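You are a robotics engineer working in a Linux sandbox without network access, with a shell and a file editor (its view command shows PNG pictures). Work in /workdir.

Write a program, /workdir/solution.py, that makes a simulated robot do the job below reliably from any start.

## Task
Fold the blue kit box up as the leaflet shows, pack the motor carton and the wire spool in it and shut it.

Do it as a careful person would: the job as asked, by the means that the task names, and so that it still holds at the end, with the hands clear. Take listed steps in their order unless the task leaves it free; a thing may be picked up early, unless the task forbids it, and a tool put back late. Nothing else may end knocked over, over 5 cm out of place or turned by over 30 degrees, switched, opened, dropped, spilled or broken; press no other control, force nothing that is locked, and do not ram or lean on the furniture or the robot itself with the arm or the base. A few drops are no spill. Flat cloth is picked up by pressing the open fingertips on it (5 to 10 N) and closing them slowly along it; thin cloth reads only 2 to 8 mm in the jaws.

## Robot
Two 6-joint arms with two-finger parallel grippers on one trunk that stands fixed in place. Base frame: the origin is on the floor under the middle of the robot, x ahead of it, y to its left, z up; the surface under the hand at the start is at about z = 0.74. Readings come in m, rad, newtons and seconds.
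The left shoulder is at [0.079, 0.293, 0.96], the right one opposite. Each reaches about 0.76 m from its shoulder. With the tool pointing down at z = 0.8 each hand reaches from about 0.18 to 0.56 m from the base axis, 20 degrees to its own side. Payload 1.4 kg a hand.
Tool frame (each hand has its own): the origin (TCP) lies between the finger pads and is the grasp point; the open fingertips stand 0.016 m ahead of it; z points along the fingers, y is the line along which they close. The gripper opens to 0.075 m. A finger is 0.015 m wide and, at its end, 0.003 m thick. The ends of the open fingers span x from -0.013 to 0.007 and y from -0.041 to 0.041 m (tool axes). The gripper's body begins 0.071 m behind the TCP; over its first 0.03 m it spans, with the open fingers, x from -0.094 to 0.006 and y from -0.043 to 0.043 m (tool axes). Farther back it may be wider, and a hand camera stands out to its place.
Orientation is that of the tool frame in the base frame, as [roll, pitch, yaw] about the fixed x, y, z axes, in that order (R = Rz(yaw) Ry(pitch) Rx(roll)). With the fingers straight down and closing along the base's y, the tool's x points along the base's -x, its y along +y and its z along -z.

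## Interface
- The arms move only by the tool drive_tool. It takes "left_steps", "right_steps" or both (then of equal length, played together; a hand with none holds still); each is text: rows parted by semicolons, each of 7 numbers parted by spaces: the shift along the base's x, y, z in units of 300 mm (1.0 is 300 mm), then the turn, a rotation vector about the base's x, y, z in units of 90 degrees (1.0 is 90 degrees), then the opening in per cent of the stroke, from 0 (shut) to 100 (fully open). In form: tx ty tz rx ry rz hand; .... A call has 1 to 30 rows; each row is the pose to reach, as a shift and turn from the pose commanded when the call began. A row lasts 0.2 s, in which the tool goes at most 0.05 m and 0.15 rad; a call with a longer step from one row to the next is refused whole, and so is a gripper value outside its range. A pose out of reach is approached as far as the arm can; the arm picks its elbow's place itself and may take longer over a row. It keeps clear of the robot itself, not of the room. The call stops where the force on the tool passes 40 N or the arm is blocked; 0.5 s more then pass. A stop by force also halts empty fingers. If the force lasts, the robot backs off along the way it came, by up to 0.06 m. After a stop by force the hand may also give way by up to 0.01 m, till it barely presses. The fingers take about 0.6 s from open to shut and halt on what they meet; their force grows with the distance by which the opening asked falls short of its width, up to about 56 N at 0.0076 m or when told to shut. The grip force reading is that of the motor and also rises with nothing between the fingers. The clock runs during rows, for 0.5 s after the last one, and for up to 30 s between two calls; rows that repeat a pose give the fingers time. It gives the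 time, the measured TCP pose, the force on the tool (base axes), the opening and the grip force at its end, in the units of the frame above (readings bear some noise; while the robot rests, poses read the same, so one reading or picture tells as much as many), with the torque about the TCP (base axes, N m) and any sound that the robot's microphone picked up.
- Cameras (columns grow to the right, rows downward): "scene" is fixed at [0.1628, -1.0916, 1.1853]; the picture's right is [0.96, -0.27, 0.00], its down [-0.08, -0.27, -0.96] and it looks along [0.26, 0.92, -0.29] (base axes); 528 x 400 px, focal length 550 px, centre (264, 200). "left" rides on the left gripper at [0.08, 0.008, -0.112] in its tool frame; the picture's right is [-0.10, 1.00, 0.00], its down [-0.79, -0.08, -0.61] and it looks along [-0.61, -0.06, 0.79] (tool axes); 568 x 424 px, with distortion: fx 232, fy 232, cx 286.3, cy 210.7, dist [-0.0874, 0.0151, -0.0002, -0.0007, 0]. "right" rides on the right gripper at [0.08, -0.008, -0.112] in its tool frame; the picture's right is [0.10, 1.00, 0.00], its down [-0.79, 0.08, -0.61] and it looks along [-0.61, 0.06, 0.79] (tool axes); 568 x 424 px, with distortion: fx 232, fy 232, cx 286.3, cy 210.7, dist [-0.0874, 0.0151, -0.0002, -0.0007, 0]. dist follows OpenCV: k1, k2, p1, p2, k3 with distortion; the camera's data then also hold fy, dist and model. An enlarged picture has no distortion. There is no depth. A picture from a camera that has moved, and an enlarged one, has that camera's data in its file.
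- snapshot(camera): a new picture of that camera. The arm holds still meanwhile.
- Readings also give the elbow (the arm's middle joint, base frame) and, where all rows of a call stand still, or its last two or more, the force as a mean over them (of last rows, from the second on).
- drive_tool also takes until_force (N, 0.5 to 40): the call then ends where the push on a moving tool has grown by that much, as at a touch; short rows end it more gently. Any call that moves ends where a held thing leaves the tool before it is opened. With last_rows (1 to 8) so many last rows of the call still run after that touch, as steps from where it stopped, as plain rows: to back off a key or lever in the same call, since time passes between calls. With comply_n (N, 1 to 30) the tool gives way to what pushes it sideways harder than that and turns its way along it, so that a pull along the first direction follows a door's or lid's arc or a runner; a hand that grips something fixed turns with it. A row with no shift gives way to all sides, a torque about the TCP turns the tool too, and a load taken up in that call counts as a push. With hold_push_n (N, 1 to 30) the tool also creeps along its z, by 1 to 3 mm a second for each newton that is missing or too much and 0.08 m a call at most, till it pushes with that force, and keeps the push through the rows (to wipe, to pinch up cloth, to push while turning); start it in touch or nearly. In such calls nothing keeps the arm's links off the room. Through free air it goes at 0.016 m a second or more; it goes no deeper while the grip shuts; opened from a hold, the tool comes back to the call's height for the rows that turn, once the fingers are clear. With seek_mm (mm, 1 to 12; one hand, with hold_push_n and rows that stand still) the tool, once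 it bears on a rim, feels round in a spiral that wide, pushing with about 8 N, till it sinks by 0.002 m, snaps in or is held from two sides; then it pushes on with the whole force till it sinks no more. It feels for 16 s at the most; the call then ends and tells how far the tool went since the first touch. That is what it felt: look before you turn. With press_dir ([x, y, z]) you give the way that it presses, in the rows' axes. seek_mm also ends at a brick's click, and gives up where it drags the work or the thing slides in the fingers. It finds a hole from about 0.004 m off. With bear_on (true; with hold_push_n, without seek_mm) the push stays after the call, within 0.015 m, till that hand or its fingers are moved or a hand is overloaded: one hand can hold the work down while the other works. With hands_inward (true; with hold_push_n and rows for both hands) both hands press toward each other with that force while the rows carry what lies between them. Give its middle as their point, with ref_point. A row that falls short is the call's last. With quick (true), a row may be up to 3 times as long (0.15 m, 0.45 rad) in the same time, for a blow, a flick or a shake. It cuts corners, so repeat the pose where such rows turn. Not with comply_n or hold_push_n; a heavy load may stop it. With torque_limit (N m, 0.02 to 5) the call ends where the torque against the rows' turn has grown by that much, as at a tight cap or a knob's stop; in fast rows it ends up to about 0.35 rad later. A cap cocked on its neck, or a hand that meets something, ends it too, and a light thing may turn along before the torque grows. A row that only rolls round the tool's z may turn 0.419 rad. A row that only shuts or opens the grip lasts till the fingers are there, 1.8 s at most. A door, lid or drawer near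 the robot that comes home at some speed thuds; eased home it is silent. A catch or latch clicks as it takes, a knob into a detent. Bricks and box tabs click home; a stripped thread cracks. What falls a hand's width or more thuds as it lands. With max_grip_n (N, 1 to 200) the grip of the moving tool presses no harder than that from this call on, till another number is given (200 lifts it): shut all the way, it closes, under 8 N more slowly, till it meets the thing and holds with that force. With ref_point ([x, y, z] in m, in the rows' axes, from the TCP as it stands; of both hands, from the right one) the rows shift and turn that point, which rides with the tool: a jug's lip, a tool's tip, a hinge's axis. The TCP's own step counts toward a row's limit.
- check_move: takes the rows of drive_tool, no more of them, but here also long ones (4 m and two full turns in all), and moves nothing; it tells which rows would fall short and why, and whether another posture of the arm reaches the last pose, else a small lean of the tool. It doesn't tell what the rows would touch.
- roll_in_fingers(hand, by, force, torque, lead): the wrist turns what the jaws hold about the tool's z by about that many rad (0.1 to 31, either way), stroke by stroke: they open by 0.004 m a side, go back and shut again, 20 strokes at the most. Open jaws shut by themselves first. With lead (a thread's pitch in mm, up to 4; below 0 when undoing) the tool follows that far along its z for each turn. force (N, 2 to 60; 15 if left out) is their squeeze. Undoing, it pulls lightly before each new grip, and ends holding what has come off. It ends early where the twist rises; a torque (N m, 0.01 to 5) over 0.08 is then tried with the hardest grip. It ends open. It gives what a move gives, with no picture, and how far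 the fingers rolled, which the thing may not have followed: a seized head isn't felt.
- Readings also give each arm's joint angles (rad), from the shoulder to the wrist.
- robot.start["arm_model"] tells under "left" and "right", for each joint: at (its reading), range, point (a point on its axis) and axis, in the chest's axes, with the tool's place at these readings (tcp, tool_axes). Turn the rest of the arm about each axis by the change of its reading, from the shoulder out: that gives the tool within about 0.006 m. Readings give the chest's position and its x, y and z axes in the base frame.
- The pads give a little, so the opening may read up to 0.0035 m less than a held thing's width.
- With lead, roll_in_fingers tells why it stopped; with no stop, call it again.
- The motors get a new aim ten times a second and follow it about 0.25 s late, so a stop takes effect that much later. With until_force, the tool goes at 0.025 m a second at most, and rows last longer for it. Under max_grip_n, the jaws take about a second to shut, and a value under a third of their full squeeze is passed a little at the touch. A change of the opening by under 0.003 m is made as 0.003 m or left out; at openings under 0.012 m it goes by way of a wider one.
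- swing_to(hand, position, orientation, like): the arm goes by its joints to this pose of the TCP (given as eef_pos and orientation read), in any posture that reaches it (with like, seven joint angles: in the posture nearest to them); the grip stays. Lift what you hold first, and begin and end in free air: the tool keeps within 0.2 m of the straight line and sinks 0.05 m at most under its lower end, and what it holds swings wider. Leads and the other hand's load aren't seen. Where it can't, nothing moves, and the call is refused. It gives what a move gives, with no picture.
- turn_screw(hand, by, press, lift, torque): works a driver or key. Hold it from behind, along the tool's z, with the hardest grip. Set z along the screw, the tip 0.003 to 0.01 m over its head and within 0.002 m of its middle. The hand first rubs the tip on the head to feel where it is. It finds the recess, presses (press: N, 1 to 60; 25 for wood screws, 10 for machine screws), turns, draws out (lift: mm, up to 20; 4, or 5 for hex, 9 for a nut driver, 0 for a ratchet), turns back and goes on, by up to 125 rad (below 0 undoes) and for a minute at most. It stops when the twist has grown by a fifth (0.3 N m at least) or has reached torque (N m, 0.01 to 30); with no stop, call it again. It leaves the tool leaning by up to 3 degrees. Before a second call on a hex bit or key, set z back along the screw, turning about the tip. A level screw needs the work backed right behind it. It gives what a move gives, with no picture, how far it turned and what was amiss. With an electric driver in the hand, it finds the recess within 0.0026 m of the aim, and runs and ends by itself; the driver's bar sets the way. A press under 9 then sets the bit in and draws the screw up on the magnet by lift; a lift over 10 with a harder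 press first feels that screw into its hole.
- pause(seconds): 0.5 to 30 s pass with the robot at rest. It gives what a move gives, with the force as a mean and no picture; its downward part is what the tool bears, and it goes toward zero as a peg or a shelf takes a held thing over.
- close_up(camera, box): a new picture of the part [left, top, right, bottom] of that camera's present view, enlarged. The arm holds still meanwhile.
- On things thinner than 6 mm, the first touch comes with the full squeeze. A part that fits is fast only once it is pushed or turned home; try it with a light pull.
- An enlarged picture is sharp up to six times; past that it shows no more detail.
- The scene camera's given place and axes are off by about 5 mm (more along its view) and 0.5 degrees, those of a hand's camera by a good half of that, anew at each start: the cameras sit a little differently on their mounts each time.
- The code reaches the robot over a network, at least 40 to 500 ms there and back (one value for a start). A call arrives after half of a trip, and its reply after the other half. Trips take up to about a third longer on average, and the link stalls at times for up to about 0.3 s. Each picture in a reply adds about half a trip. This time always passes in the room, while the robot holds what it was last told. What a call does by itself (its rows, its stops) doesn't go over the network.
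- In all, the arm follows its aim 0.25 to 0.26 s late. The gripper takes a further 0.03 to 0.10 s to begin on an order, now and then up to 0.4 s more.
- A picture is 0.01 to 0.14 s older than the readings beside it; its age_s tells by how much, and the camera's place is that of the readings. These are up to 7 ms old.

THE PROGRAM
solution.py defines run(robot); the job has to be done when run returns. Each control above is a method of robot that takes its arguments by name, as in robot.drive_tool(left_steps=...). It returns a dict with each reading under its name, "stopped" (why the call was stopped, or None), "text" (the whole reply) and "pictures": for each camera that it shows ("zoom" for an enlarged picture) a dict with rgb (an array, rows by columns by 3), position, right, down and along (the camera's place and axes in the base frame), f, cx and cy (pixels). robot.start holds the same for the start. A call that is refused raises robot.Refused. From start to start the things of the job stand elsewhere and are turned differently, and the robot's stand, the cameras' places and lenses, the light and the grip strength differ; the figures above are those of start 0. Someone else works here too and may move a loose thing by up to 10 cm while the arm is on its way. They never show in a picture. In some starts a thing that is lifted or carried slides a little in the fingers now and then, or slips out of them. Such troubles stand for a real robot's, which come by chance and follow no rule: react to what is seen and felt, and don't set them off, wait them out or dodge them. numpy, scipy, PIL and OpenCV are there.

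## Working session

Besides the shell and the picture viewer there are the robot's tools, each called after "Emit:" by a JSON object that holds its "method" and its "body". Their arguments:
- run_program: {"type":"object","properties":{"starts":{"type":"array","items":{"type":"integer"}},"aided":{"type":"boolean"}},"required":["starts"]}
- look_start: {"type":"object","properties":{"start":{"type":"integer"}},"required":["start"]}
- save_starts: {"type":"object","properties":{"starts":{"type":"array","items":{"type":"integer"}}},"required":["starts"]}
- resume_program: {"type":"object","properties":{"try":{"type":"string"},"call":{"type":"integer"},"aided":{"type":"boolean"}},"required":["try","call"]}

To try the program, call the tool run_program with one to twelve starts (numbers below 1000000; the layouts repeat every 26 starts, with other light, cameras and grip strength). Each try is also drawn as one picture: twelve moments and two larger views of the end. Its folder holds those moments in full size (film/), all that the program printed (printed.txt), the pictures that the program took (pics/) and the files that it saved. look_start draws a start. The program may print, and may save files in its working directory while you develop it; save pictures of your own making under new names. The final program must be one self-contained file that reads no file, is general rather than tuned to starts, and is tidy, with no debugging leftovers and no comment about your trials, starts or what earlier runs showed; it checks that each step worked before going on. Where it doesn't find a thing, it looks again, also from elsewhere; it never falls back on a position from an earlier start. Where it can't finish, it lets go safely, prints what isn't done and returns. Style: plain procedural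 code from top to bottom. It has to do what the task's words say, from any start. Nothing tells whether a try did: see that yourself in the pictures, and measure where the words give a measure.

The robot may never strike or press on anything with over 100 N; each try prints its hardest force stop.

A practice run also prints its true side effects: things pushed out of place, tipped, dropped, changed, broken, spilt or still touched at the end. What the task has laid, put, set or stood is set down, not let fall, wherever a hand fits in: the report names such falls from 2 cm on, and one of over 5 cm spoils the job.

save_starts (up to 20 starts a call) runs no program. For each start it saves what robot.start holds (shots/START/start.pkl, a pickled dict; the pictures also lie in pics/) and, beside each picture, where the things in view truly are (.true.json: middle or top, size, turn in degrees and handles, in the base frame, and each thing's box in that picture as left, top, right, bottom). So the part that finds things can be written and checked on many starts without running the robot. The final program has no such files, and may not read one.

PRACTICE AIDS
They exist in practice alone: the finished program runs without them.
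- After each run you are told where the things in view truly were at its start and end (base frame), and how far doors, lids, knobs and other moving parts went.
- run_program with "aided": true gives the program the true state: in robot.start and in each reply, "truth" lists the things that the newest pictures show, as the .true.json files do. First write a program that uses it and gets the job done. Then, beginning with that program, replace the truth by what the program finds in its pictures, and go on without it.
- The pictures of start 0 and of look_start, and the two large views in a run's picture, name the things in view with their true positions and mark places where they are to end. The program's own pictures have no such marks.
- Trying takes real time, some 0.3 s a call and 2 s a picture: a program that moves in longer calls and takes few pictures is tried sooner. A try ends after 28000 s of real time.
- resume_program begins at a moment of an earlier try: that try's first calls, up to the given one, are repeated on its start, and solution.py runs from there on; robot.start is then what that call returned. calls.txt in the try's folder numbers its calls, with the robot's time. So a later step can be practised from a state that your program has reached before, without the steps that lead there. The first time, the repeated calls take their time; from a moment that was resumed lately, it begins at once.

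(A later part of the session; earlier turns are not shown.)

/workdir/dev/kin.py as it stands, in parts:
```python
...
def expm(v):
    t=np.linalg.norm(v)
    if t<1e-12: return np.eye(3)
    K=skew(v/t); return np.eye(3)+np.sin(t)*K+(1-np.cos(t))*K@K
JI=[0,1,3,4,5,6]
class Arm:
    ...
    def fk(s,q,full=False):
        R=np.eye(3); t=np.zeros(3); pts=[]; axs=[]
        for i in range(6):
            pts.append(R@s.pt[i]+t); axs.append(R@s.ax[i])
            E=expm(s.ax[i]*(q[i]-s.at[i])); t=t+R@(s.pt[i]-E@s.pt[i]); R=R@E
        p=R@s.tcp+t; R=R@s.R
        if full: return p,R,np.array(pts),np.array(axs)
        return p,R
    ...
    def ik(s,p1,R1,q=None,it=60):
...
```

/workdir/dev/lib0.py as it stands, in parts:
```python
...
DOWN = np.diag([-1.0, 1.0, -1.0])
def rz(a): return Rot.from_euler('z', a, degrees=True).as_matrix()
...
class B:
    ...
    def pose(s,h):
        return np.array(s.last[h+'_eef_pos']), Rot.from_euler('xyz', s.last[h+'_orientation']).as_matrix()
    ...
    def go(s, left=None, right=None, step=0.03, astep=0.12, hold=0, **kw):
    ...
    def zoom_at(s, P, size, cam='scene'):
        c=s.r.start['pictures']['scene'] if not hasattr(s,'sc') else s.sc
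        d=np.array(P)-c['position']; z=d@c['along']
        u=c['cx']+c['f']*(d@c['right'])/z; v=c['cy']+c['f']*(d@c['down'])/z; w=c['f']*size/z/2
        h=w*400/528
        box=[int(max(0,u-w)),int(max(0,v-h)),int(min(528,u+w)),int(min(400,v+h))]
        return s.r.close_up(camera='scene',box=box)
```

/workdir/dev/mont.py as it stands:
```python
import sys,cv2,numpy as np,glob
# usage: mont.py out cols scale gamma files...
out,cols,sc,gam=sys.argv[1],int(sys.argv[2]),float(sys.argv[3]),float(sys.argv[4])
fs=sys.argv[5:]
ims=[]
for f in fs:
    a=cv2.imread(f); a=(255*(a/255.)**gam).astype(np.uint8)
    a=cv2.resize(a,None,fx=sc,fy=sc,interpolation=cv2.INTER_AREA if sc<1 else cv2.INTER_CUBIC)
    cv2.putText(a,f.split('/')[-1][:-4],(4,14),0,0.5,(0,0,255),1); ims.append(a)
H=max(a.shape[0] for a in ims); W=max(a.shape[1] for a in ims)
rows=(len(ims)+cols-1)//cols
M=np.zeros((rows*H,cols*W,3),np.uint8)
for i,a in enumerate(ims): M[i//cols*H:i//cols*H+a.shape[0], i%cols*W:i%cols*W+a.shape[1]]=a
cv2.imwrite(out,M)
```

```bash
cd /workdir; cat > dev/lib1.py <<'E'
def grav_tau(pts,axs,R):
    com=[(pts[1]+pts[2])/2,(pts[2]+pts[3])/2,pts[4],pts[5]+R[:,2]*0.04]; m=[1.2,1.0,0.6,0.7]; first=[1,2,3,5]
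    return np.array([sum(axs[j]@np.cross(c-pts[j],[0,0,-9.8*mm]) for c,mm,f in zip(com,m,first) if f>=j) for j in range(1,5)])
def true_fk(A,x,q):
    p,R,pts,axs=A.fk(q,True); dq=x[:6].copy(); dq[1:5]+=x[18:22]*grav_tau(pts,axs,R)
    p,R=A.fk(q+dq); E=expm(x[15:18])
    return E@(p-A.pt[0])+A.pt[0]+x[12:15],E@R
def mk(dq,cam,base,g): return np.r_[np.radians(dq),np.array(cam[:3])/1e3,np.radians(cam[3:]),np.array(base[:3])/1e3,np.radians(base[3:]),np.array(g)/1e3]
CAL14={'left':mk([0.31,-0.14,0.16,-1.77,1.36,-0.28],[-2.4,-0.6,-1.4,-0.28,-0.16,0.01],[-6.8,-1.2,0.1,-0.18,-0.71,-0.18],[1.3,-0.4,5.6,20.8]),
 'right':mk([0.06,-0.22,0.5,0.83,-0.64,2.64],[-1.3,1.9,4.6,0.36,0.08,0.01],[7.8,-1.1,0.3,-0.07,-0.59,-0.18],[1,0.8,6.1,11.9])}
SHORT={'left side':'sideL','right side':'sideR','left front ear':'fearL','right front ear':'fearR','left back ear':'bearL','right back ear':'bearR','front wall':'front','wall top':'top','inner wall':'inner','back wall':'back','lid':'lid','left lid wing':'wingL','right lid wing':'wingR'}
TIP=np.array([0,0,0.016])
def frame(z,x):
    z=np.array(z,float); z/=np.linalg.norm(z); x=np.array(x,float); x=x-z*(x@z); x/=np.linalg.norm(x); return np.c_[x,np.cross(z,x),z]
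class C(B):
    def __init__(s,robot,cal):
        super().__init__(robot); s.cal=cal; s.A={h:Arm(robot.start,h) for h in cal}; s.out=open('log.txt','w'); s.T={}
        s.upd(robot.start); s.setbox()
    def upd(s,r):
        for t in r.get('truth',[]): s.T[t['name']]=t
    def setbox(s):
        t=s.T['blue kit box']; s.c=np.array(t['centre'][:2]+[0.74]); s.Rb=rz(t['yaw']+90)
    def q(s,h): return np.array(s.last[h+'_joint angles'])[JI]
    def tocmd(s,h,pb,Rb):
        """pb: tip in box mm, Rb: tool axes in box frame"""
        R=s.Rb@Rb; p=s.c+s.Rb@np.array(pb)/1e3-R@TIP; A=s.A[h]; pc,Rc=p,R; q=None
        for i in range(4):
            q,e=A.ik(pc,Rc,q); pt,Rt=true_fk(A,s.cal[h],q); p0,R0=A.fk(q); pc=p0+p-pt; Rc=R@Rt.T@R0
        if e>1e-3 or np.min(np.minimum(q-A.rng[:,0],A.rng[:,1]-q))<0.03: print('REACH',h,pb,e,q)
        return pc,Rc
    def tip(s,h):
        A=s.A[h]; q=s.q(h); pt,Rt=true_fk(A,s.cal[h],q); p0,R0=A.fk(q); p,R=s.pose(h)
        pt=pt+p-p0; Rt=Rt@R0.T@R
        return s.Rb.T@(pt+Rt@TIP-s.c)*1e3, s.Rb.T@Rt
    def mv(s,left=None,right=None,tag='',**kw):
        W={h:[(*s.tocmd(h,p,R),g) for p,R,g in w] for h,w in (('left',left),('right',right)) if w}
        r=s.go(**W,**kw); s.upd(r)
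        for h,w in (('left',left),('right',right)):
            if w:
                p,R=s.tip(h); s.say(tag,h[0],'t%.0f'%r['time'],'cmd',np.round(w[-1][0],1),'is',np.round(p,1),'dR',np.round(Rot.from_matrix(R@w[-1][1].T).as_rotvec(degrees=True),1),'F',np.round(s.Rb.T@r[h+'_force'],1),'g%.1f'%(r[h+'_finger_gap']*1e3),s.state(),[l for l in r['text'].split('\n') if 'sound' in l or 'click' in l or 'short' in l] or '')
        return r
    def state(s):
        t=s.T['blue kit box']; d=s.Rb.T@(np.array(t['centre'])-s.c)*1e3
        return 'box(%.0f,%.0f,%.0f,y%.0f,t%.0f) '%(*d,t['yaw'],t['tilt'])+' '.join('%s=%.0f'%(SHORT.get(k[13:],k[13:]),t['now']) for k,t in s.T.items() if abs(t.get('now',0))>0.6)
    def say(s,*a): print(*a,file=s.out,flush=True)
    def see(s,pb=(0,0,20),size=0.35):
        r=s.zoom_at(s.c+s.Rb@np.array(pb)/1e3,size); s.upd(r)
    def snap(s,cam):
        r=s.r.snapshot(camera=cam); s.upd(r); return r
E
cat > dev/e4.py <<'E'
def run(robot):
    b=C(robot,CAL14)
    RL=frame([0.2,-0.6,-1],[-0.3,1,0]); RL=frame([0.3,-0.5,-1],[0.7,-1,0]) if 0 else frame([0.3,-0.5,-1],[-1,0,0])
    RR=frame([0,0.6,-1],[-1,0,0])
    b.mv(left=[([0,20,80],RL,0)],right=[([0,-160,80],RR,0)])
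    b.snap('scene')
    for z in (10,3,-3,-8,-14): b.mv(left=[([0,20,z],RL,0)],step=0.01)
    for z in (10,4,0,-4): b.mv(right=[([0,-145,z],RR,0)],step=0.01)
    b.see((0,-110,20),0.2); b.snap('right')
    for v in (-138,-132,-128,-124,-120): b.mv(right=[([0,v,-2],RR,0)],step=0.004)
    b.see((0,-110,20),0.2)
    for a in (5,10,20,30,45,60,75,90):
        r=33
        b.mv(right=[([0,-86.5-r*np.cos(np.radians(a)),r*np.sin(np.radians(a))],RR,0)],step=0.004)
        if a in (10,30,60,90): b.see((0,-110,20),0.2)
    b.mv(right=[([0,-130,45],RR,0)],step=0.01)
    for i in range(3):
        b.upd(robot.pause(seconds=3)); b.say(b.state())
    b.see()
E
cat > dev/mk.sh <<'E'
cd /workdir; cat dev/lib0.py dev/kin.py dev/vis.py dev/lib1.py dev/$1.py > solution.py
E
sh dev/mk.sh e4
```

```text
(no output)
```

Emit:
{"method": "run_program", "body": {"starts": [14], "aided": true}}

```text
start 14: the program ran to its end; ended at 47 s after 36 calls; force stops 0; side effects: kit box is still touched; picture: runs/008_start14/film.png
truly, at the start (base frame, m): blue kit box middle [0.386, -0.01, 0.741], turned -99.0 degrees; motor carton middle [0.458, 0.267, 0.754], turned 42.0 degrees; blue kit box inside top [0.388, -0.01, 0.743], turned -99.0 degrees; wire spool middle [0.478, -0.206, 0.753], turned -111.0 degrees; blue kit box left front ear middle [0.304, 0.112, 0.741], turned to -0.0 degrees (shut 90.0, open 0.0); blue kit box left side middle [0.403, 0.097, 0.741], turned to 0.0 degrees (shut 90.0, open 0.0); blue kit box left back ear middle [0.499, 0.081, 0.741], turned to 0.0 degrees (shut 90.0, open 0.0); blue kit box front wall middle [0.289, 0.005, 0.741], turned to -0.0 degrees (shut 90.0, open 0.0); blue kit box wall top middle [0.264, 0.009, 0.741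], turned to -0.0 degrees (shut 90.0, open 0.0); blue kit box inner wall middle [0.24, 0.013, 0.741], turned to -0.0 degrees (shut 90.0, open 0.0); blue kit box back wall middle [0.483, -0.026, 0.741], turned to -0.0 degrees (shut 90.0, open 0.0); blue kit box left lid wing middle [0.593, 0.056, 0.741], turned to 0.0 degrees (shut 90.0, open 0.0); blue kit box right front ear middle [0.27, -0.101, 0.741], turned to -0.0 degrees (shut 90.0, open 0.0); blue kit box right side middle [0.369, -0.117, 0.741], turned to 0.0 degrees (shut 90.0, open 0.0); blue kit box lid middle [0.575, -0.04, 0.741], turned to 0.0 degrees (shut 90.0, open 0.0); blue kit box right back ear middle [0.465, -0.132, 0.741], turned to 0.0 degrees (shut 90.0, open 0.0)
truly, at the end (base frame, m): blue kit box middle [0.39, -0.018, 0.741], turned -99.0 degrees; motor carton middle [0.458, 0.267, 0.754], turned 42.0 degrees; blue kit box inside top [0.392, -0.018, 0.743], turned -99.0 degrees; wire spool middle [0.478, -0.206, 0.753], turned -111.0 degrees; blue kit box right side middle [0.373, -0.125, 0.741], turned to 0.0 degrees (shut 90.0, open 0.0); blue kit box left side middle [0.407, 0.089, 0.742], turned to 0.0 degrees (shut 90.0, open 0.0); blue kit box front wall middle [0.293, -0.002, 0.742], turned to 0.0 degrees (shut 90.0, open 0.0); blue kit box back wall middle [0.487, -0.033, 0.741], turned to 0.0 degrees (shut 90.0, open 0.0); blue kit box right front ear middle [0.274, -0.109, 0.742], turned to 0.0 degrees (shut 90.0, open 0.0); blue kit box right back ear middle [0.469, -0.14, 0.742], turned to 0.1 degrees (shut 90.0, open 0.0); blue kit box wall top middle [0.269, 0.002, 0.742], turned to -0.0 degrees (shut 90.0, open 0.0); blue kit box left back ear middle [0.504, 0.073,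 0.742], turned to 0.0 degrees (shut 90.0, open 0.0); blue kit box left front ear middle [0.308, 0.105, 0.742], turned to -0.0 degrees (shut 90.0, open 0.0); blue kit box inner wall middle [0.244, 0.006, 0.742], turned to -0.0 degrees (shut 90.0, open 0.0); blue kit box lid middle [0.579, -0.048, 0.742], turned to -0.0 degrees (shut 90.0, open 0.0); blue kit box left lid wing middle [0.597, 0.048, 0.742], turned to 0.0 degrees (shut 90.0, open 0.0)
truly, parts that move: blue kit box left front ear turns from 90 (shut) to 0 (open) degrees: -0 at the start, -0 to -0 on the way, -0 at the end; blue kit box left side turns from 90 (shut) to 0 (open) degrees: 0 at the start, 0 to 0 on the way, 0 at the end; blue kit box left back ear turns from 90 (shut) to 0 (open) degrees: 0 at the start, 0 to 0 on the way, 0 at the end; blue kit box front wall turns from 90 (shut) to 0 (open) degrees: -0 at the start, -0 to -0 on the way, 0 at the end; blue kit box wall top turns from 90 (shut) to 0 (open) degrees: -0 at the start, -0 to -0 on the way, -0 at the end; blue kit box inner wall turns from 90 (shut) to 0 (open) degrees: -0 at the start, -0 to -0 on the way, -0 at the end; blue kit box back wall turns from 90 (shut) to 0 (open) degrees: -0 at the start, -0 to -0 on the way, 0 at the end; blue kit box left lid wing turns from 90 (shut) to 0 (open) degrees: 0 at the start, 0 to 0 on the way, 0 at the end
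```

```bash
cd /workdir; R=$(ls -d runs/* | tail -1); echo $R; cat $R/log.txt; python3 dev/mont.py pics/a.png 3 1 0.8 $(ls $R/pics/*zoom.png $R/pics/0*[1-9]*_right.png)
```

```text
runs/008_start14
 l t3 cmd [ 0 20 80] is [ 2.4 21.6 81.9] dR [ 0.2 -0.4 -0.1] F [ 0.6 -0.1  0.3] g0.0 box(0,0,1,y-99,t0)  
 r t3 cmd [   0 -160   80] is [   1.  -162.4   81.4] dR [-0.2 -0.3 -0.1] F [ 2.9  0.7 -1. ] g0.0 box(0,0,1,y-99,t0)  
 l t6 cmd [ 0 20 10] is [ 1.3 21.8 12.8] dR [ 0.2 -0.6 -0. ] F [-0.1 -0.1  0.4] g0.0 box(0,0,1,y-99,t0)  
 l t7 cmd [ 0 20  3] is [ 0.5 22.   6. ] dR [ 0.2 -0.5  0. ] F [ 2.7 -0.6  1.1] g0.0 box(0,0,1,y-99,t0)  
 l t8 cmd [ 0 20 -3] is [ 2.  20.9  5.1] dR [-0.2 -0.8 -0.1] F [-3.   1.7  2.7] g0.0 box(1,-1,1,y-99,t0)  
 l t9 cmd [ 0 20 -8] is [ 4.7 17.8  5.1] dR [-0.9 -1.  -0.2] F [-2.1  1.6  5.8] g0.0 box(3,-4,1,y-99,t0)  
 l t10 cmd [  0  20 -14] is [ 6.3 15.8  4.6] dR [-1.7 -1.5 -0.3] F [-2.2  2.1  6.1] g0.0 box(5,-6,1,y-99,t0)  
 r t12 cmd [   0 -145   10] is [   0.5 -145.3   12.9] dR [ 0.2 -0.2  0. ] F [ 0.5 -0.4  1.3] g0.0 box(5,-6,1,y-99,t0)  
 r t13 cmd [   0 -145    4] is [   0.8 -144.4    6.9] dR [ 0.2 -0.2  0. ] F [-0.4 -0.2  1.3] g0.0 box(5,-6,1,y-99,t0)  
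 r t14 cmd [   0 -145    0] is [   0.8 -144.7    3.2] dR [ 0.2 -0.1  0. ] F [ 0.1 -0.3  0.6] g0.0 box(5,-6,1,y-99,t0)  
 r t15 cmd [   0 -145   -4] is [   0.7 -144.8    1.2] dR [ 0.2 -0.1 -0.1] F [-1.1 -1.1  2.8] g0.0 box(5,-6,1,y-99,t0)  
 r t17 cmd [   0 -138   -2] is [   0.2 -142.9    1.4] dR [-0.   0.2 -0.4] F [ 0.3 -2.   1.9] g0.0 box(5,-6,1,y-99,t0)  
 r t18 cmd [   0 -132   -2] is [   0.7 -135.4    1.2] dR [-0.5 -0.2 -0.2] F [ 0.8 -1.6  3.7] g0.0 box(5,-6,1,y-99,t0)  
 r t19 cmd [   0 -128   -2] is [   0.6 -134.9    1.1] dR [-0.9  0.2 -0.6] F [-1.  -5.3  4.9] g0.0 box(5,-6,1,y-99,t0)  
 r t20 cmd [   0 -124   -2] is [   0.6 -134.6    1.1] dR [-1.4  0.3 -0.8] F [-2.9 -6.6  6.6] g0.0 box(5,-6,1,y-99,t0)  
 r t22 cmd [   0 -120   -2] is [   0.9 -134.3    1.4] dR [-2.   0.5 -0.9] F [ 1.2 -7.3  6.9] g0.0 box(5,-6,1,y-99,t0)  
 r t23 cmd [   0.  -119.4    2.9] is [   0.9 -134.4    1.7] dR [-2.3  0.6 -1. ] F [-0.2 -7.6  3.5] g0.0 box(5,-6,1,y-99,t0)  
 r t24 cmd [   0.  -119.     5.7] is [   0.8 -134.1    1.8] dR [-2.8  0.3 -0.9] F [ 1.5 -5.8  2.6] g0.0 box(5,-6,1,y-99,t0)  
 r t26 cmd [   0.  -117.5   11.3] is [  -0.  -134.3    1.9] dR [-3.9  0.  -0.9] F [ 0.1 -5.5  0.1] g0.0 box(5,-6,1,y-99,t0)  
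 r t27 cmd [   0.  -115.1   16.5] is [  -4.4 -120.4   12.5] dR [-1.6  1.   0.1] F [ 2.8  1.7 -2.1] g0.0 box(5,-6,1,y-99,t0)  
 r t28 cmd [   0.  -109.8   23.3] is [  -0.4 -112.7   18.8] dR [-0.9  0.1 -0.1] F [-0.2 -0.6 -1.3] g0.0 box(5,-6,1,y-99,t0)  
 r t30 cmd [   0.  -103.    28.6] is [  -0.5 -105.2   24.5] dR [-0.7 -0.   0. ] F [-0.6 -0.4 -1.1] g0.0 box(5,-7,1,y-99,t0)  
 r t31 cmd [  0.  -95.   31.9] is [ -1.  -97.9  28.1] dR [-0.5  0.1  0.1] F [ 0.6 -0.8 -1.5] g0.0 box(5,-7,1,y-99,t0)  
 r t33 cmd [  0.  -86.5  33. ] is [ -1.7 -87.9  31. ] dR [-0.2  0.2  0.2] F [-0.4 -1.1 -0.2] g0.0 box(5,-7,1,y-99,t0)  
 r t35 cmd [   0 -130   45] is [  -0.1 -128.8   42.5] dR [-0.3 -0.   0. ] F [ 0.5  0.6 -0.9] g0.0 box(5,-7,1,y-99,t0)  
box(5,-7,1,y-99,t0) 
box(5,-7,1,y-99,t0) 
box(5,-7,1,y-99,t0) 
```

View /workdir/pics/a.png

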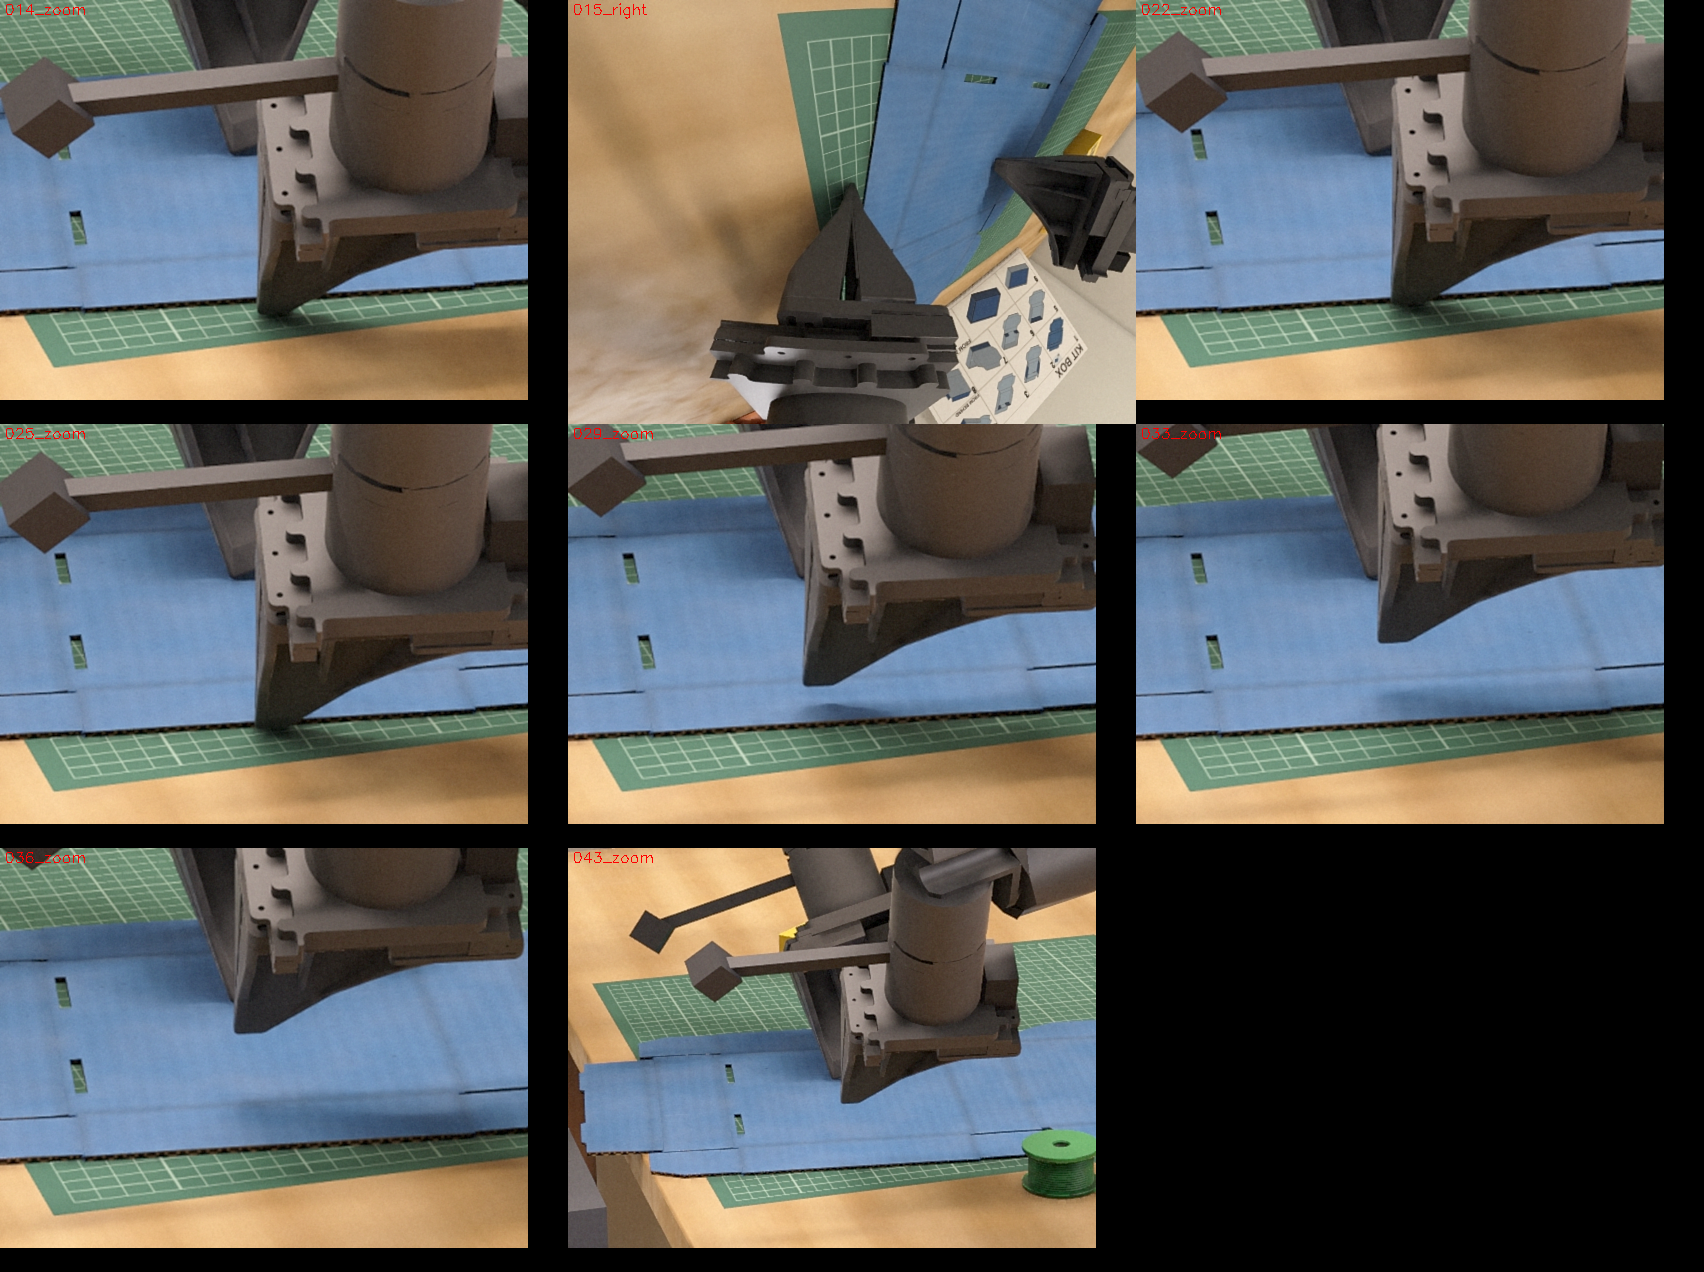

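```bash
cd /workdir; cat > dev/e5.py <<'E'
def run(robot):
    b=C(robot,CAL14)
    RL=frame([0.1,-0.2,-1],[-1,0,0])
    b.mv(left=[([-20,50,80],RL,0)],right=[([0,-180,80],DOWN,0)])
    b.snap('scene')
    for z in (10,3,-8,-20): b.mv(left=[([-20,50,z],RL,0)],step=0.01)
    for name,tilt,g,lead in (('vert closed',0,0,0),('lean back',-12,0,0),('50 open',50,100,1),('60 closed',58,0,0)):
        b.setbox(); b.say('==',name)
        t=np.radians(tilt)
        RR=frame([0,np.sin(t),-np.cos(t)],[-1,0,0])
        off=RR[:,1]*(g*0.375+1.2)*lead
        def M(v,z,**k): b.mv(right=[(np.array([0,v,z])+off,RR,g)],**k)
        M(-145,50); M(-145,5); M(-142,-4,step=0.004)
        M(-130,-3,step=0.004); M(-120,0,step=0.004)
        b.see((0,-130,10),0.16)
        for z in (3,6,9,12,15,18,22): M(-120,z)
        b.see((0,-130,10),0.16)
        M(-145,50)
E
sh dev/mk.sh e5
```

```text
(no output)
```

Emit:
{"method": "run_program", "body": {"starts": [14], "aided": true}}

```text
start 14: the program ran to its end; ended at 72 s after 66 calls; force stops 0; side effects: kit box is still touched; picture: runs/009_start14/film.png
truly, at the start (base frame, m): blue kit box middle [0.386, -0.01, 0.741], turned -99.0 degrees; motor carton middle [0.458, 0.267, 0.754], turned 42.0 degrees; blue kit box inside top [0.388, -0.01, 0.743], turned -99.0 degrees; wire spool middle [0.478, -0.206, 0.753], turned -111.0 degrees; blue kit box left front ear middle [0.304, 0.112, 0.741], turned to -0.0 degrees (shut 90.0, open 0.0); blue kit box left side middle [0.403, 0.097, 0.741], turned to 0.0 degrees (shut 90.0, open 0.0); blue kit box left back ear middle [0.499, 0.081, 0.741], turned to 0.0 degrees (shut 90.0, open 0.0); blue kit box front wall middle [0.289, 0.005, 0.741], turned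 to -0.0 degrees (shut 90.0, open 0.0); blue kit box wall top middle [0.264, 0.009, 0.741], turned to -0.0 degrees (shut 90.0, open 0.0); blue kit box inner wall middle [0.24, 0.013, 0.741], turned to -0.0 degrees (shut 90.0, open 0.0); blue kit box back wall middle [0.483, -0.026, 0.741], turned to -0.0 degrees (shut 90.0, open 0.0); blue kit box left lid wing middle [0.593, 0.056, 0.741], turned to 0.0 degrees (shut 90.0, open 0.0); blue kit box right front ear middle [0.27, -0.101, 0.741], turned to -0.0 degrees (shut 90.0, open 0.0); blue kit box right side middle [0.369, -0.117, 0.741], turned to 0.0 degrees (shut 90.0, open 0.0); blue kit box lid middle [0.575, -0.04, 0.741], turned to 0.0 degrees (shut 90.0, open 0.0); blue kit box right back ear middle [0.465, -0.132, 0.741], turned to 0.0 degrees (shut 90.0, open 0.0)
truly, at the end (base frame, m): blue kit box middle [0.386, -0.011, 0.741], turned -99.0 degrees; motor carton middle [0.458, 0.267, 0.754], turned 42.0 degrees; blue kit box inside top [0.388, -0.011, 0.743], turned -99.0 degrees; wire spool middle [0.478, -0.206, 0.753], turned -111.0 degrees; blue kit box left side middle [0.403, 0.096, 0.741], turned to 0.0 degrees (shut 90.0, open 0.0); blue kit box right side middle [0.369, -0.118, 0.742], turned to 0.2 degrees (shut 90.0, open 0.0); blue kit box front wall middle [0.289, 0.004, 0.741], turned to 0.0 degrees (shut 90.0, open 0.0); blue kit box left front ear middle [0.304, 0.111, 0.742], turned to 0.0 degrees (shut 90.0, open 0.0); blue kit box wall top middle [0.265, 0.008, 0.742], turned to -0.0 degrees (shut 90.0, open 0.0); blue kit box right front ear middle [0.27, -0.102, 0.742], turned to -0.0 degrees (shut 90.0, open 0.0); blue kit box right back ear middle [0.466, -0.133, 0.742],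 turned to 0.0 degrees (shut 90.0, open 0.0); blue kit box left back ear middle [0.5, 0.081, 0.742], turned to 0.0 degrees (shut 90.0, open 0.0); blue kit box back wall middle [0.483, -0.026, 0.741], turned to 0.0 degrees (shut 90.0, open 0.0); blue kit box inner wall middle [0.241, 0.012, 0.742], turned to -0.0 degrees (shut 90.0, open 0.0); blue kit box right lid wing middle [0.563, -0.138, 0.742], turned to -0.0 degrees (shut 90.0, open 0.0); blue kit box lid middle [0.575, -0.041, 0.742], turned to -0.0 degrees (shut 90.0, open 0.0)
truly, parts that move: blue kit box left front ear turns from 90 (shut) to 0 (open) degrees: -0 at the start, -0 to -0 on the way, 0 at the end; blue kit box left side turns from 90 (shut) to 0 (open) degrees: 0 at the start, 0 to 0 on the way, 0 at the end; blue kit box left back ear turns from 90 (shut) to 0 (open) degrees: 0 at the start, 0 to 0 on the way, 0 at the end; blue kit box front wall turns from 90 (shut) to 0 (open) degrees: -0 at the start, -0 to -0 on the way, 0 at the end; blue kit box wall top turns from 90 (shut) to 0 (open) degrees: -0 at the start, -0 to -0 on the way, -0 at the end; blue kit box inner wall turns from 90 (shut) to 0 (open) degrees: -0 at the start, -0 to -0 on the way, -0 at the end; blue kit box back wall turns from 90 (shut) to 0 (open) degrees: -0 at the start, -0 to -0 on the way, 0 at the end; blue kit box left lid wing turns from 90 (shut) to 0 (open) degrees: 0 at the start, 0 to 0 on the way, 0 at the end
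```

```bash
cd /workdir; R=$(ls -d runs/* | tail -1); echo $R; cat $R/printed.txt; cat $R/log.txt | tr -s ' '; python3 dev/mont.py pics/a.png 4 0.8 0.7 $(ls $R/pics/*zoom.png)
```

```text
runs/009_start14
 l t3 cmd [-20 50 80] is [-20.6 52.2 80.1] dR [ 0.3 -0.1 0.1] F [-0.7 0.4 0.1] g0.0 box(0,0,1,y-99,t0) 
 r t3 cmd [ 0 -180 80] is [ -2.3 -183.2 81.1] dR [0.2 0.1 0. ] F [-1.4 -0.2 -0.3] g0.0 box(0,0,1,y-99,t0) 
 l t6 cmd [-20 50 10] is [-19.6 50.5 11.1] dR [ 0.1 -0.3 0.1] F [0.2 0.1 1.3] g0.0 box(0,0,1,y-99,t0) 
 l t7 cmd [-20 50 3] is [-19.7 50.9 4.4] dR [ 0.2 -0.1 0.1] F [ 1.8 -0.6 1.5] g0.0 box(0,0,1,y-99,t0) 
 l t8 cmd [-20 50 -8] is [-19.6 50.9 3.6] dR [ 0.2 -0.1 0.1] F [-0.8 1.4 5.7] g0.0 box(0,0,1,y-99,t0) 
 l t9 cmd [-20 50 -20] is [-19.6 50.8 3.1] dR [-0.1 -0. 0.2] F [-2.3 3. 12.2] g0.0 box(0,0,1,y-99,t0) 
== vert closed
 r t10 cmd [ 0. -145. 50.] is [ -0.4 -145.1 51.8] dR [0.2 0.2 0. ] F [-2.3 -2.2 0.7] g0.0 box(0,0,1,y-99,t0) 
 r t11 cmd [ 0. -145. 5.] is [ 2.7 -144.1 5.9] dR [ 0.3 -0.1 -0.1] F [0.1 0.1 1.8] g0.0 box(0,0,1,y-99,t0) 
 r t13 cmd [ 0. -142. -4.] is [ 2.1 -141.6 0.1] dR [ 0.4 -0.1 -0. ] F [ 0. -0.9 3.5] g0.0 box(0,0,1,y-99,t0) 
 r t14 cmd [ 0. -130. -3.] is [ 0.3 -135. 0.2] dR [-1. -0. 0.1] F [-1.1 -1.8 1.5] g0.0 box(0,0,1,y-99,t0) 
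 r t16 cmd [ 0. -120. 0.] is [ -0.8 -129.8 0.2] dR [-1.7 0.2 0. ] F [-1.3 -3. -0.2] g0.0 box(0,0,1,y-99,t0) 
 r t17 cmd [ 0. -120. 3.] is [ -0.8 -129.8 1.2] dR [-1.7 0.2 0. ] F [ 0.2 -3.6 -0.4] g0.0 box(0,0,1,y-99,t0) 
 r t18 cmd [ 0. -120. 6.] is [ -1. -130. 1.6] dR [-1.7 0.2 0. ] F [ 0.9 -2. -1.6] g0.0 box(0,0,1,y-99,t0) 
 r t19 cmd [ 0. -120. 9.] is [ -0.5 -129.3 4.8] dR [-1.6 0.3 0. ] F [ 0.5 -1.3 -1. ] g0.0 box(0,0,1,y-99,t0) sideR=2 
 r t20 cmd [ 0. -120. 12.] is [ 0.7 -125.3 8.6] dR [-1. 0.1 0.1] F [ 0.1 0.4 -0.8] g0.0 box(0,0,1,y-99,t0) sideR=1 
 r t21 cmd [ 0. -120. 15.] is [ 0. -123.9 11.3] dR [-1. -0. 0.] F [ 2.8 1. -1.8] g0.0 box(0,0,1,y-99,t0) sideR=1 
 r t22 cmd [ 0. -120. 18.] is [ 0.7 -123.4 14.3] dR [-1. -0. 0.] F [-0.5 -0.6 -1. ] g0.0 box(0,0,1,y-99,t0) sideR=1 
 r t23 cmd [ 0. -120. 22.] is [ 0.6 -124. 18. ] dR [-1. -0. 0.] F [-0.1 0.8 -1. ] g0.0 box(0,0,1,y-99,t0) sideR=1 
 r t24 cmd [ 0. -145. 50.] is [ 2.1 -146. 48.4] dR [-0.4 -0.3 -0. ] F [ 2.7 2.7 -0.6] g0.0 box(0,0,1,y-99,t0) sideR=1 
== lean back
 r t25 cmd [ 0. -145. 50.] is [ -0. -145. 51.3] dR [-0. -0.2 0.1] F [-2.5 -3.1 0.5] g0.0 box(0,0,1,y-99,t0) sideR=1 
 r t26 cmd [ 0. -145. 5.] is [ 1.3 -141.6 7.7] dR [ 0.1 -0.2 0.1] F [-1.2 0. 1.2] g0.0 box(0,0,1,y-99,t0) sideR=1 
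 r t28 cmd [ 0. -142. -4.] is [ 1.1 -140. 0.7] dR [ 0.1 -0.2 0.1] F [-1.5 -1.6 2.7] g0.0 box(0,0,1,y-99,t0) sideR=1 
 r t29 cmd [ 0. -130. -3.] is [ 0.9 -137.2 0.7] dR [-1.2 0.1 0.3] F [ 1.6 -0.1 0.7] g0.0 box(0,0,1,y-99,t0) sideR=1 
 r t31 cmd [ 0. -120. 0.] is [ -0.1 -131.2 0.7] dR [-1.7 0.1 0.1] F [-0.4 -3.3 0.6] g0.0 box(0,-1,1,y-99,t0) sideR=1 
 r t32 cmd [ 0. -120. 3.] is [ -0.6 -131.3 1.6] dR [-1.9 0.2 0.1] F [-1.5 -4.2 0.3] g0.0 box(0,-1,1,y-99,t0) sideR=2 
 r t33 cmd [ 0. -120. 6.] is [ -0.6 -130.9 2.7] dR [-2. 0.4 0.1] F [ 1.1 -3.2 -1. ] g0.0 box(0,-1,1,y-99,t0) sideR=2 
 r t34 cmd [ 0. -120. 9.] is [ -1.1 -130.8 3.5] dR [-2. 0.4 0.1] F [ 1.3 -2.3 -1.1] g0.0 box(0,-1,1,y-99,t0) sideR=2 
 r t35 cmd [ 0. -120. 12.] is [ -0.8 -126.2 8.5] dR [-1.1 0.4 0.1] F [ 0.8 0. -0.8] g0.0 box(0,-1,1,y-99,t0) sideR=1 
 r t36 cmd [ 0. -120. 15.] is [ -0.9 -123.2 12.1] dR [-0.7 0.1 0.2] F [-0.5 0. -0.3] g0.0 box(0,-1,1,y-99,t0) sideR=1 
 r t37 cmd [ 0. -120. 18.] is [ -0.1 -123.1 14.4] dR [-0.7 0. 0.2] F [-0.3 -0.9 -1.4] g0.0 box(0,-1,1,y-99,t0) sideR=1 
 r t38 cmd [ 0. -120. 22.] is [ 0. -122.4 18.4] dR [-0.5 -0.1 0.1] F [ 4. 2.8 -2.2] g0.0 box(0,-1,1,y-99,t0) sideR=1 
 r t40 cmd [ 0. -145. 50.] is [ 2.9 -144.3 46.9] dR [-0. -0.3 -0.1] F [ 0.8 1.2 -0.5] g0.0 box(0,-1,1,y-99,t0) sideR=1 
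== 50 open
 r t42 cmd [ 0. -120.1 79.6] is [ 0.7 -120. 80.3] dR [-0.4 -0.4 -0.2] F [0.2 0. 1.3] g74.6 box(0,0,1,y-99,t0) sideR=1 
 r t43 cmd [ 0. -120.1 34.6] is [ 0.4 -118.7 33.8] dR [-0.1 -0. -0.1] F [-1. 0. 1.7] g74.6 box(0,0,1,y-99,t0) sideR=1 
 r t45 cmd [ 0. -117.1 25.6] is [ -0. -117.5 30.5] dR [-0. 0.2 -0.2] F [-3.3 -2.4 7.1] g74.5 box(0,0,1,y-99,t0) sideR=1 
 r t46 cmd [ 0. -105.1 26.6] is [ 3.4 -111.6 31. ] dR [-0.3 0.7 -1.5] F [-1.1 -3.1 3.3] g74.5 box(0,0,1,y-99,t0) sideR=1 
 r t48 cmd [ 0. -95.1 29.6] is [ 1.8 -101.9 31.1] dR [-0.7 0.7 -1.1] F [ 0.8 -6.6 4.3] g74.6 box(0,0,1,y-99,t0) sideR=1 
 r t49 cmd [ 0. -95.1 32.6] is [ 1.8 -101.9 31.2] dR [-0.8 0.7 -1.1] F [-0.2 -5.9 2.4] g74.6 box(0,0,1,y-99,t0) sideR=1 
 r t50 cmd [ 0. -95.1 35.6] is [ 1.8 -101.7 31.2] dR [-1.2 0.4 -1. ] F [ 1. -3.5 0. ] g74.7 box(0,0,1,y-99,t0) sideR=1 
 r t51 cmd [ 0. -95.1 38.6] is [ 0.1 -101.4 31.9] dR [-1.6 0.6 -1. ] F [ 1.1 -2.9 -1.4] g74.7 box(0,0,1,y-99,t0) sideR=1 
 r t52 cmd [ 0. -95.1 41.6] is [ -0.6 -99.5 35.2] dR [-1.4 0.4 -0.5] F [-0.2 -0.1 -2.2] g74.6 box(0,0,1,y-99,t0) 
 r t53 cmd [ 0. -95.1 44.6] is [ 0.8 -98. 38.9] dR [-1.2 -0.2 -0.4] F [ 0.5 -0.4 -0.5] g74.6 box(0,0,1,y-99,t0) 
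 r t54 cmd [ 0. -95.1 47.6] is [ 0.3 -96.8 42.8] dR [-0.8 -0. -0.3] F [-0.8 -0.3 -0.4] g74.6 box(0,0,1,y-99,t0) 
 r t55 cmd [ 0. -95.1 51.6] is [ -0.8 -96.4 47.7] dR [-0.7 -0. -0.1] F [ 1.6 0.5 -2.4] g74.6 box(0,0,1,y-99,t0) 
 r t56 cmd [ 0. -120.1 79.6] is [ -3.7 -118.7 76. ] dR [-0.4 0.5 -0.1] F [-0.3 1.1 -0.8] g74.6 box(0,0,1,y-99,t0) 
== 60 closed
 r t58 cmd [ 0. -145. 50.] is [ -0.8 -143.3 50.8] dR [-0.2 -0.4 -0.1] F [-0.9 0.9 1.8] g0.0 box(0,0,1,y-99,t0) 
 r t59 cmd [ 0. -145. 5.] is [ -0.5 -143.2 7.5] dR [-0.2 -0.1 -0.2] F [-2.7 0.9 3.1] g0.0 box(0,0,1,y-99,t0) 
 r t60 cmd [ 0. -142. -4.] is [ -1.4 -141.6 2.1] dR [ 0.4 0.4 -0. ] F [-0.4 -0.8 3.6] g0.0 box(0,0,1,y-99,t0) 
 r t62 cmd [ 0. -130. -3.] is [ 3.5 -131.1 2. ] dR [ 0.4 -0.3 -0.4] F [ 0.7 -1.9 0.8] g0.0 box(0,0,1,y-99,t0) 
 r t63 cmd [ 0. -120. 0.] is [ 3.2 -126.8 2.3] dR [ 0.3 0.5 -1. ] F [ 1.7 -8. 2. ] g0.0 box(0,0,1,y-99,t0) 
 r t64 cmd [ 0. -120. 3.] is [ 3.1 -127.1 2.4] dR [ 0.1 0.4 -1. ] F [ 0.8 -5. 1.3] g0.0 box(0,0,1,y-99,t0) 
 r t65 cmd [ 0. -120. 6.] is [ 3.2 -127. 2.6] dR [-0.3 0.3 -1.1] F [ 1.1 -4. -0.2] g0.0 box(0,0,1,y-99,t0) 
 r t66 cmd [ 0. -120. 9.] is [ 2.9 -126.6 3.8] dR [-0.7 -0.2 -1. ] F [ 2. -2.7 -1.4] g0.0 box(0,0,1,y-99,t0) 
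 r t67 cmd [ 0. -120. 12.] is [ 0.7 -122.5 6.6] dR [-0.8 -0.2 -0.3] F [ 3.6 -0.4 -3.6] g0.0 box(0,0,1,y-99,t0) 
 r t68 cmd [ 0. -120. 15.] is [ 1.5 -122.3 10.6] dR [-0.7 -0.4 -0.3] F [ 0.6 -0.9 -1. ] g0.0 box(0,0,1,y-99,t0) 
 r t69 cmd [ 0. -120. 18.] is [ 2.2 -121.9 13.7] dR [-0.7 -0.4 -0.3] F [ 0.2 -0.1 -1. ] g0.0 box(0,0,1,y-99,t0) 
 r t70 cmd [ 0. -120. 22.] is [ 1.3 -121.5 18.1] dR [-0.6 -0.1 -0.2] F [ 1.1 -0.7 -1.1] g0.0 box(0,0,1,y-99,t0) 
 r t72 cmd [ 0. -145. 50.] is [ -2.9 -143.4 46.7] dR [-0.4 0.5 -0.1] F [ 0.9 -0.8 -1.6] g0.0 box(0,0,1,y-99,t0) 
```

View /workdir/pics/a.png

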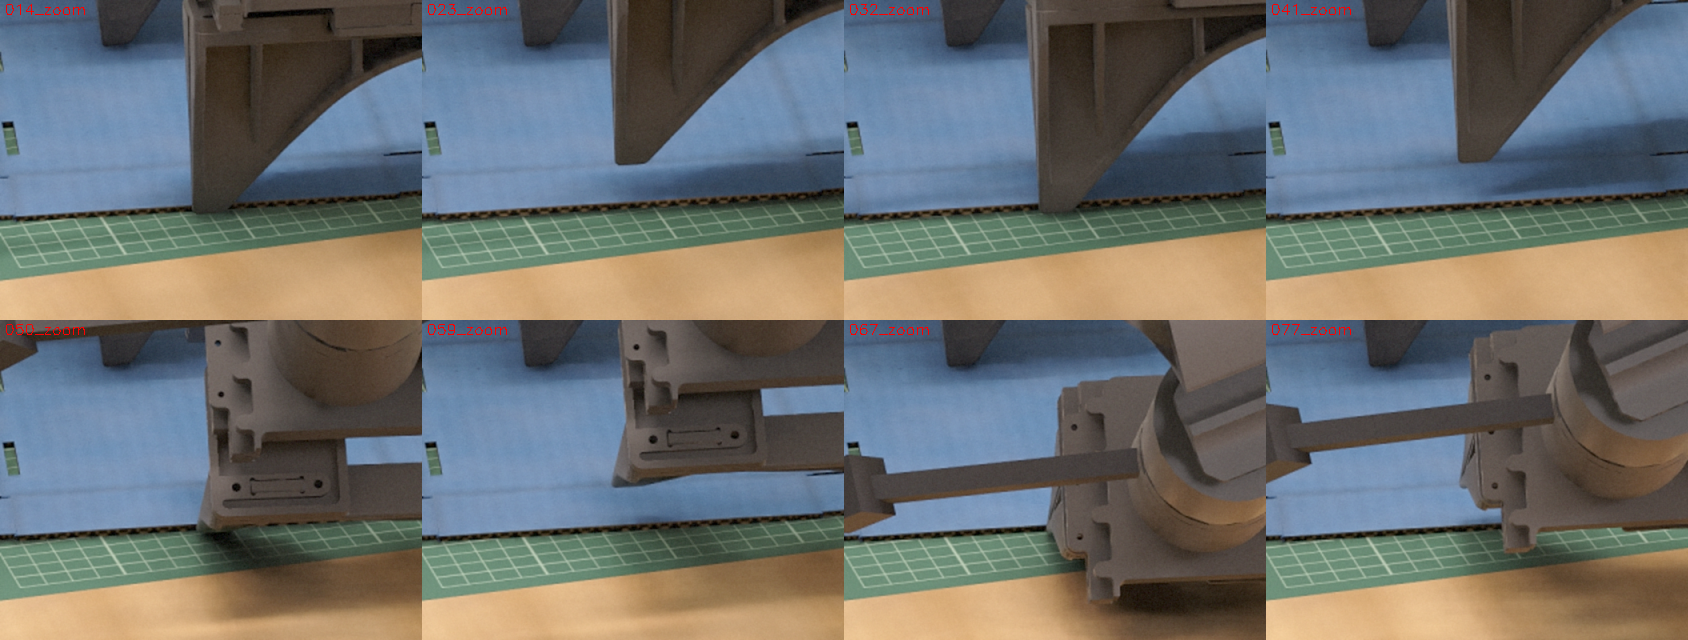

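```bash
cd /workdir; python3 - <<'E'
s=open('dev/lib1.py').read()
s=s.replace("""s.say(tag,h[0],'t%.0f'%r['time'],'cmd',np.round(w[-1][0],1),'is',np.round(p,1),'dR',np.round(Rot.from_matrix(R@w[-1][1].T).as_rotvec(degrees=True),1),'F',np.round(s.Rb.T@r[h+'_force'],1),'g%.1f'%(r[h+'_finger_gap']*1e3),s.state(),""","""s.say(tag,h[0],'cmd %.0f %.0f %.0f'%tuple(w[-1][0]),'is %.1f %.1f %.1f'%tuple(p),'F %.0f %.0f %.0f'%tuple(s.Rb.T@r[h+'_force']),'g%.0f'%(r[h+'_finger_gap']*1e3),s.state(),""")
s=s.replace("""'box(%.0f,%.0f,%.0f,y%.0f,t%.0f) '%(*d,t['yaw'],t['tilt'])""","""'box(%.0f,%.0f,y%.0f,t%.0f) '%(*d[:2],t['yaw']+90,t['tilt'])""")
open('dev/lib1.py','w').write(s)
E
cat > dev/e6.py <<'E'
def run(robot):
    b=C(robot,CAL14)
    RL=frame([0.1,-0.2,-1],[-1,0,0])
    b.mv(left=[([-20,50,80],RL,0)],right=[([0,-180,80],DOWN,0)])
    b.snap('scene')
    for z in (5,-30): b.mv(left=[([-20,50,z],RL,0)],step=0.01)
    for name,tilt,g,lead,vin in (('pad 8',8,100,1,-108),('pad 20',20,100,1,-105),('vert closed',8,0,0,-103)):
        b.setbox(); b.say('==',name)
        t=np.radians(tilt)
        RR=frame([0,np.sin(t),-np.cos(t)],[-1,0,0])
        off=RR[:,1]*(g*0.375+1.2)*lead
        def M(v,z,**k): b.mv(right=[(np.array([0,v,z])+off,RR,g)],**k)
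        M(-145,50); M(-142,-4,step=0.008)
        M(vin,0,step=0.004)
        for z in (4,8,11,14,17,20,24,28,34): M(vin,z)
        b.see((0,-130,10),0.16)
        M(-145,50)
        if b.T['blue kit box right side']['now']>5: break
E
sh dev/mk.sh e6
```

```text
(no output)
```

Emit:
{"method": "run_program", "body": {"starts": [14], "aided": true}}

```text
start 14: the program ran to its end; ended at 57 s after 46 calls; force stops 0; side effects: kit box is still touched; picture: runs/010_start14/film.png
truly, at the start (base frame, m): blue kit box middle [0.386, -0.01, 0.741], turned -99.0 degrees; motor carton middle [0.458, 0.267, 0.754], turned 42.0 degrees; blue kit box inside top [0.388, -0.01, 0.743], turned -99.0 degrees; wire spool middle [0.478, -0.206, 0.753], turned -111.0 degrees; blue kit box left front ear middle [0.304, 0.112, 0.741], turned to -0.0 degrees (shut 90.0, open 0.0); blue kit box left side middle [0.403, 0.097, 0.741], turned to 0.0 degrees (shut 90.0, open 0.0); blue kit box left back ear middle [0.499, 0.081, 0.741], turned to 0.0 degrees (shut 90.0, open 0.0); blue kit box front wall middle [0.289, 0.005, 0.741], turned to -0.0 degrees (shut 90.0, open 0.0); blue kit box wall top middle [0.264, 0.009, 0.741], turned to -0.0 degrees (shut 90.0, open 0.0); blue kit box inner wall middle [0.24, 0.013, 0.741], turned to -0.0 degrees (shut 90.0, open 0.0); blue kit box back wall middle [0.483, -0.026, 0.741], turned to -0.0 degrees (shut 90.0, open 0.0); blue kit box left lid wing middle [0.593, 0.056, 0.741], turned to 0.0 degrees (shut 90.0, open 0.0); blue kit box right front ear middle [0.27, -0.101, 0.741], turned to -0.0 degrees (shut 90.0, open 0.0); blue kit box right side middle [0.369, -0.117, 0.741], turned to 0.0 degrees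 (shut 90.0, open 0.0); blue kit box lid middle [0.575, -0.04, 0.741], turned to 0.0 degrees (shut 90.0, open 0.0); blue kit box right back ear middle [0.465, -0.132, 0.741], turned to 0.0 degrees (shut 90.0, open 0.0)
truly, at the end (base frame, m): blue kit box middle [0.386, -0.011, 0.741], turned -99.0 degrees; motor carton middle [0.458, 0.267, 0.754], turned 42.0 degrees; blue kit box inside top [0.388, -0.011, 0.743], turned -99.0 degrees; wire spool middle [0.478, -0.206, 0.753], turned -111.0 degrees; blue kit box left side middle [0.403, 0.096, 0.741], turned to 0.0 degrees (shut 90.0, open 0.0); blue kit box right side middle [0.369, -0.118, 0.742], turned to 0.7 degrees (shut 90.0, open 0.0); blue kit box front wall middle [0.289, 0.004, 0.741], turned to 0.0 degrees (shut 90.0, open 0.0); blue kit box left front ear middle [0.304, 0.111, 0.742], turned to 0.0 degrees (shut 90.0, open 0.0); blue kit box wall top middle [0.265, 0.008, 0.742], turned to -0.0 degrees (shut 90.0, open 0.0); blue kit box right back ear middle [0.466, -0.133, 0.742], turned to 0.0 degrees (shut 90.0, open 0.0); blue kit box right front ear middle [0.27, -0.102, 0.742], turned to -0.0 degrees (shut 90.0, open 0.0); blue kit box left back ear middle [0.5, 0.08, 0.742], turned to 0.0 degrees (shut 90.0, open 0.0); blue kit box back wall middle [0.483, -0.027, 0.741], turned to 0.0 degrees (shut 90.0, open 0.0); blue kit box inner wall middle [0.24, 0.012, 0.742], turned to -0.0 degrees (shut 90.0, open 0.0); blue kit box right lid wing middle [0.562, -0.139, 0.742], turned to -0.0 degrees (shut 90.0, open 0.0); blue kit box lid middle [0.575, -0.041, 0.742], turned to -0.0 degrees (shut 90.0, open 0.0)
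truly, parts that move: blue kit box left front ear turns from 90 (shut) to 0 (open) degrees: -0 at the start, -0 to -0 on the way, 0 at the end; blue kit box left side turns from 90 (shut) to 0 (open) degrees: 0 at the start, 0 to 0 on the way, 0 at the end; blue kit box left back ear turns from 90 (shut) to 0 (open) degrees: 0 at the start, 0 to 0 on the way, 0 at the end; blue kit box front wall turns from 90 (shut) to 0 (open) degrees: -0 at the start, -0 to -0 on the way, 0 at the end; blue kit box wall top turns from 90 (shut) to 0 (open) degrees: -0 at the start, -0 to -0 on the way, -0 at the end; blue kit box inner wall turns from 90 (shut) to 0 (open) degrees: -0 at the start, -0 to -0 on the way, -0 at the end; blue kit box back wall turns from 90 (shut) to 0 (open) degrees: -0 at the start, -0 to -0 on the way, 0 at the end; blue kit box left lid wing turns from 90 (shut) to 0 (open) degrees: 0 at the start, 0 to 0 on the way, 0 at the end
```

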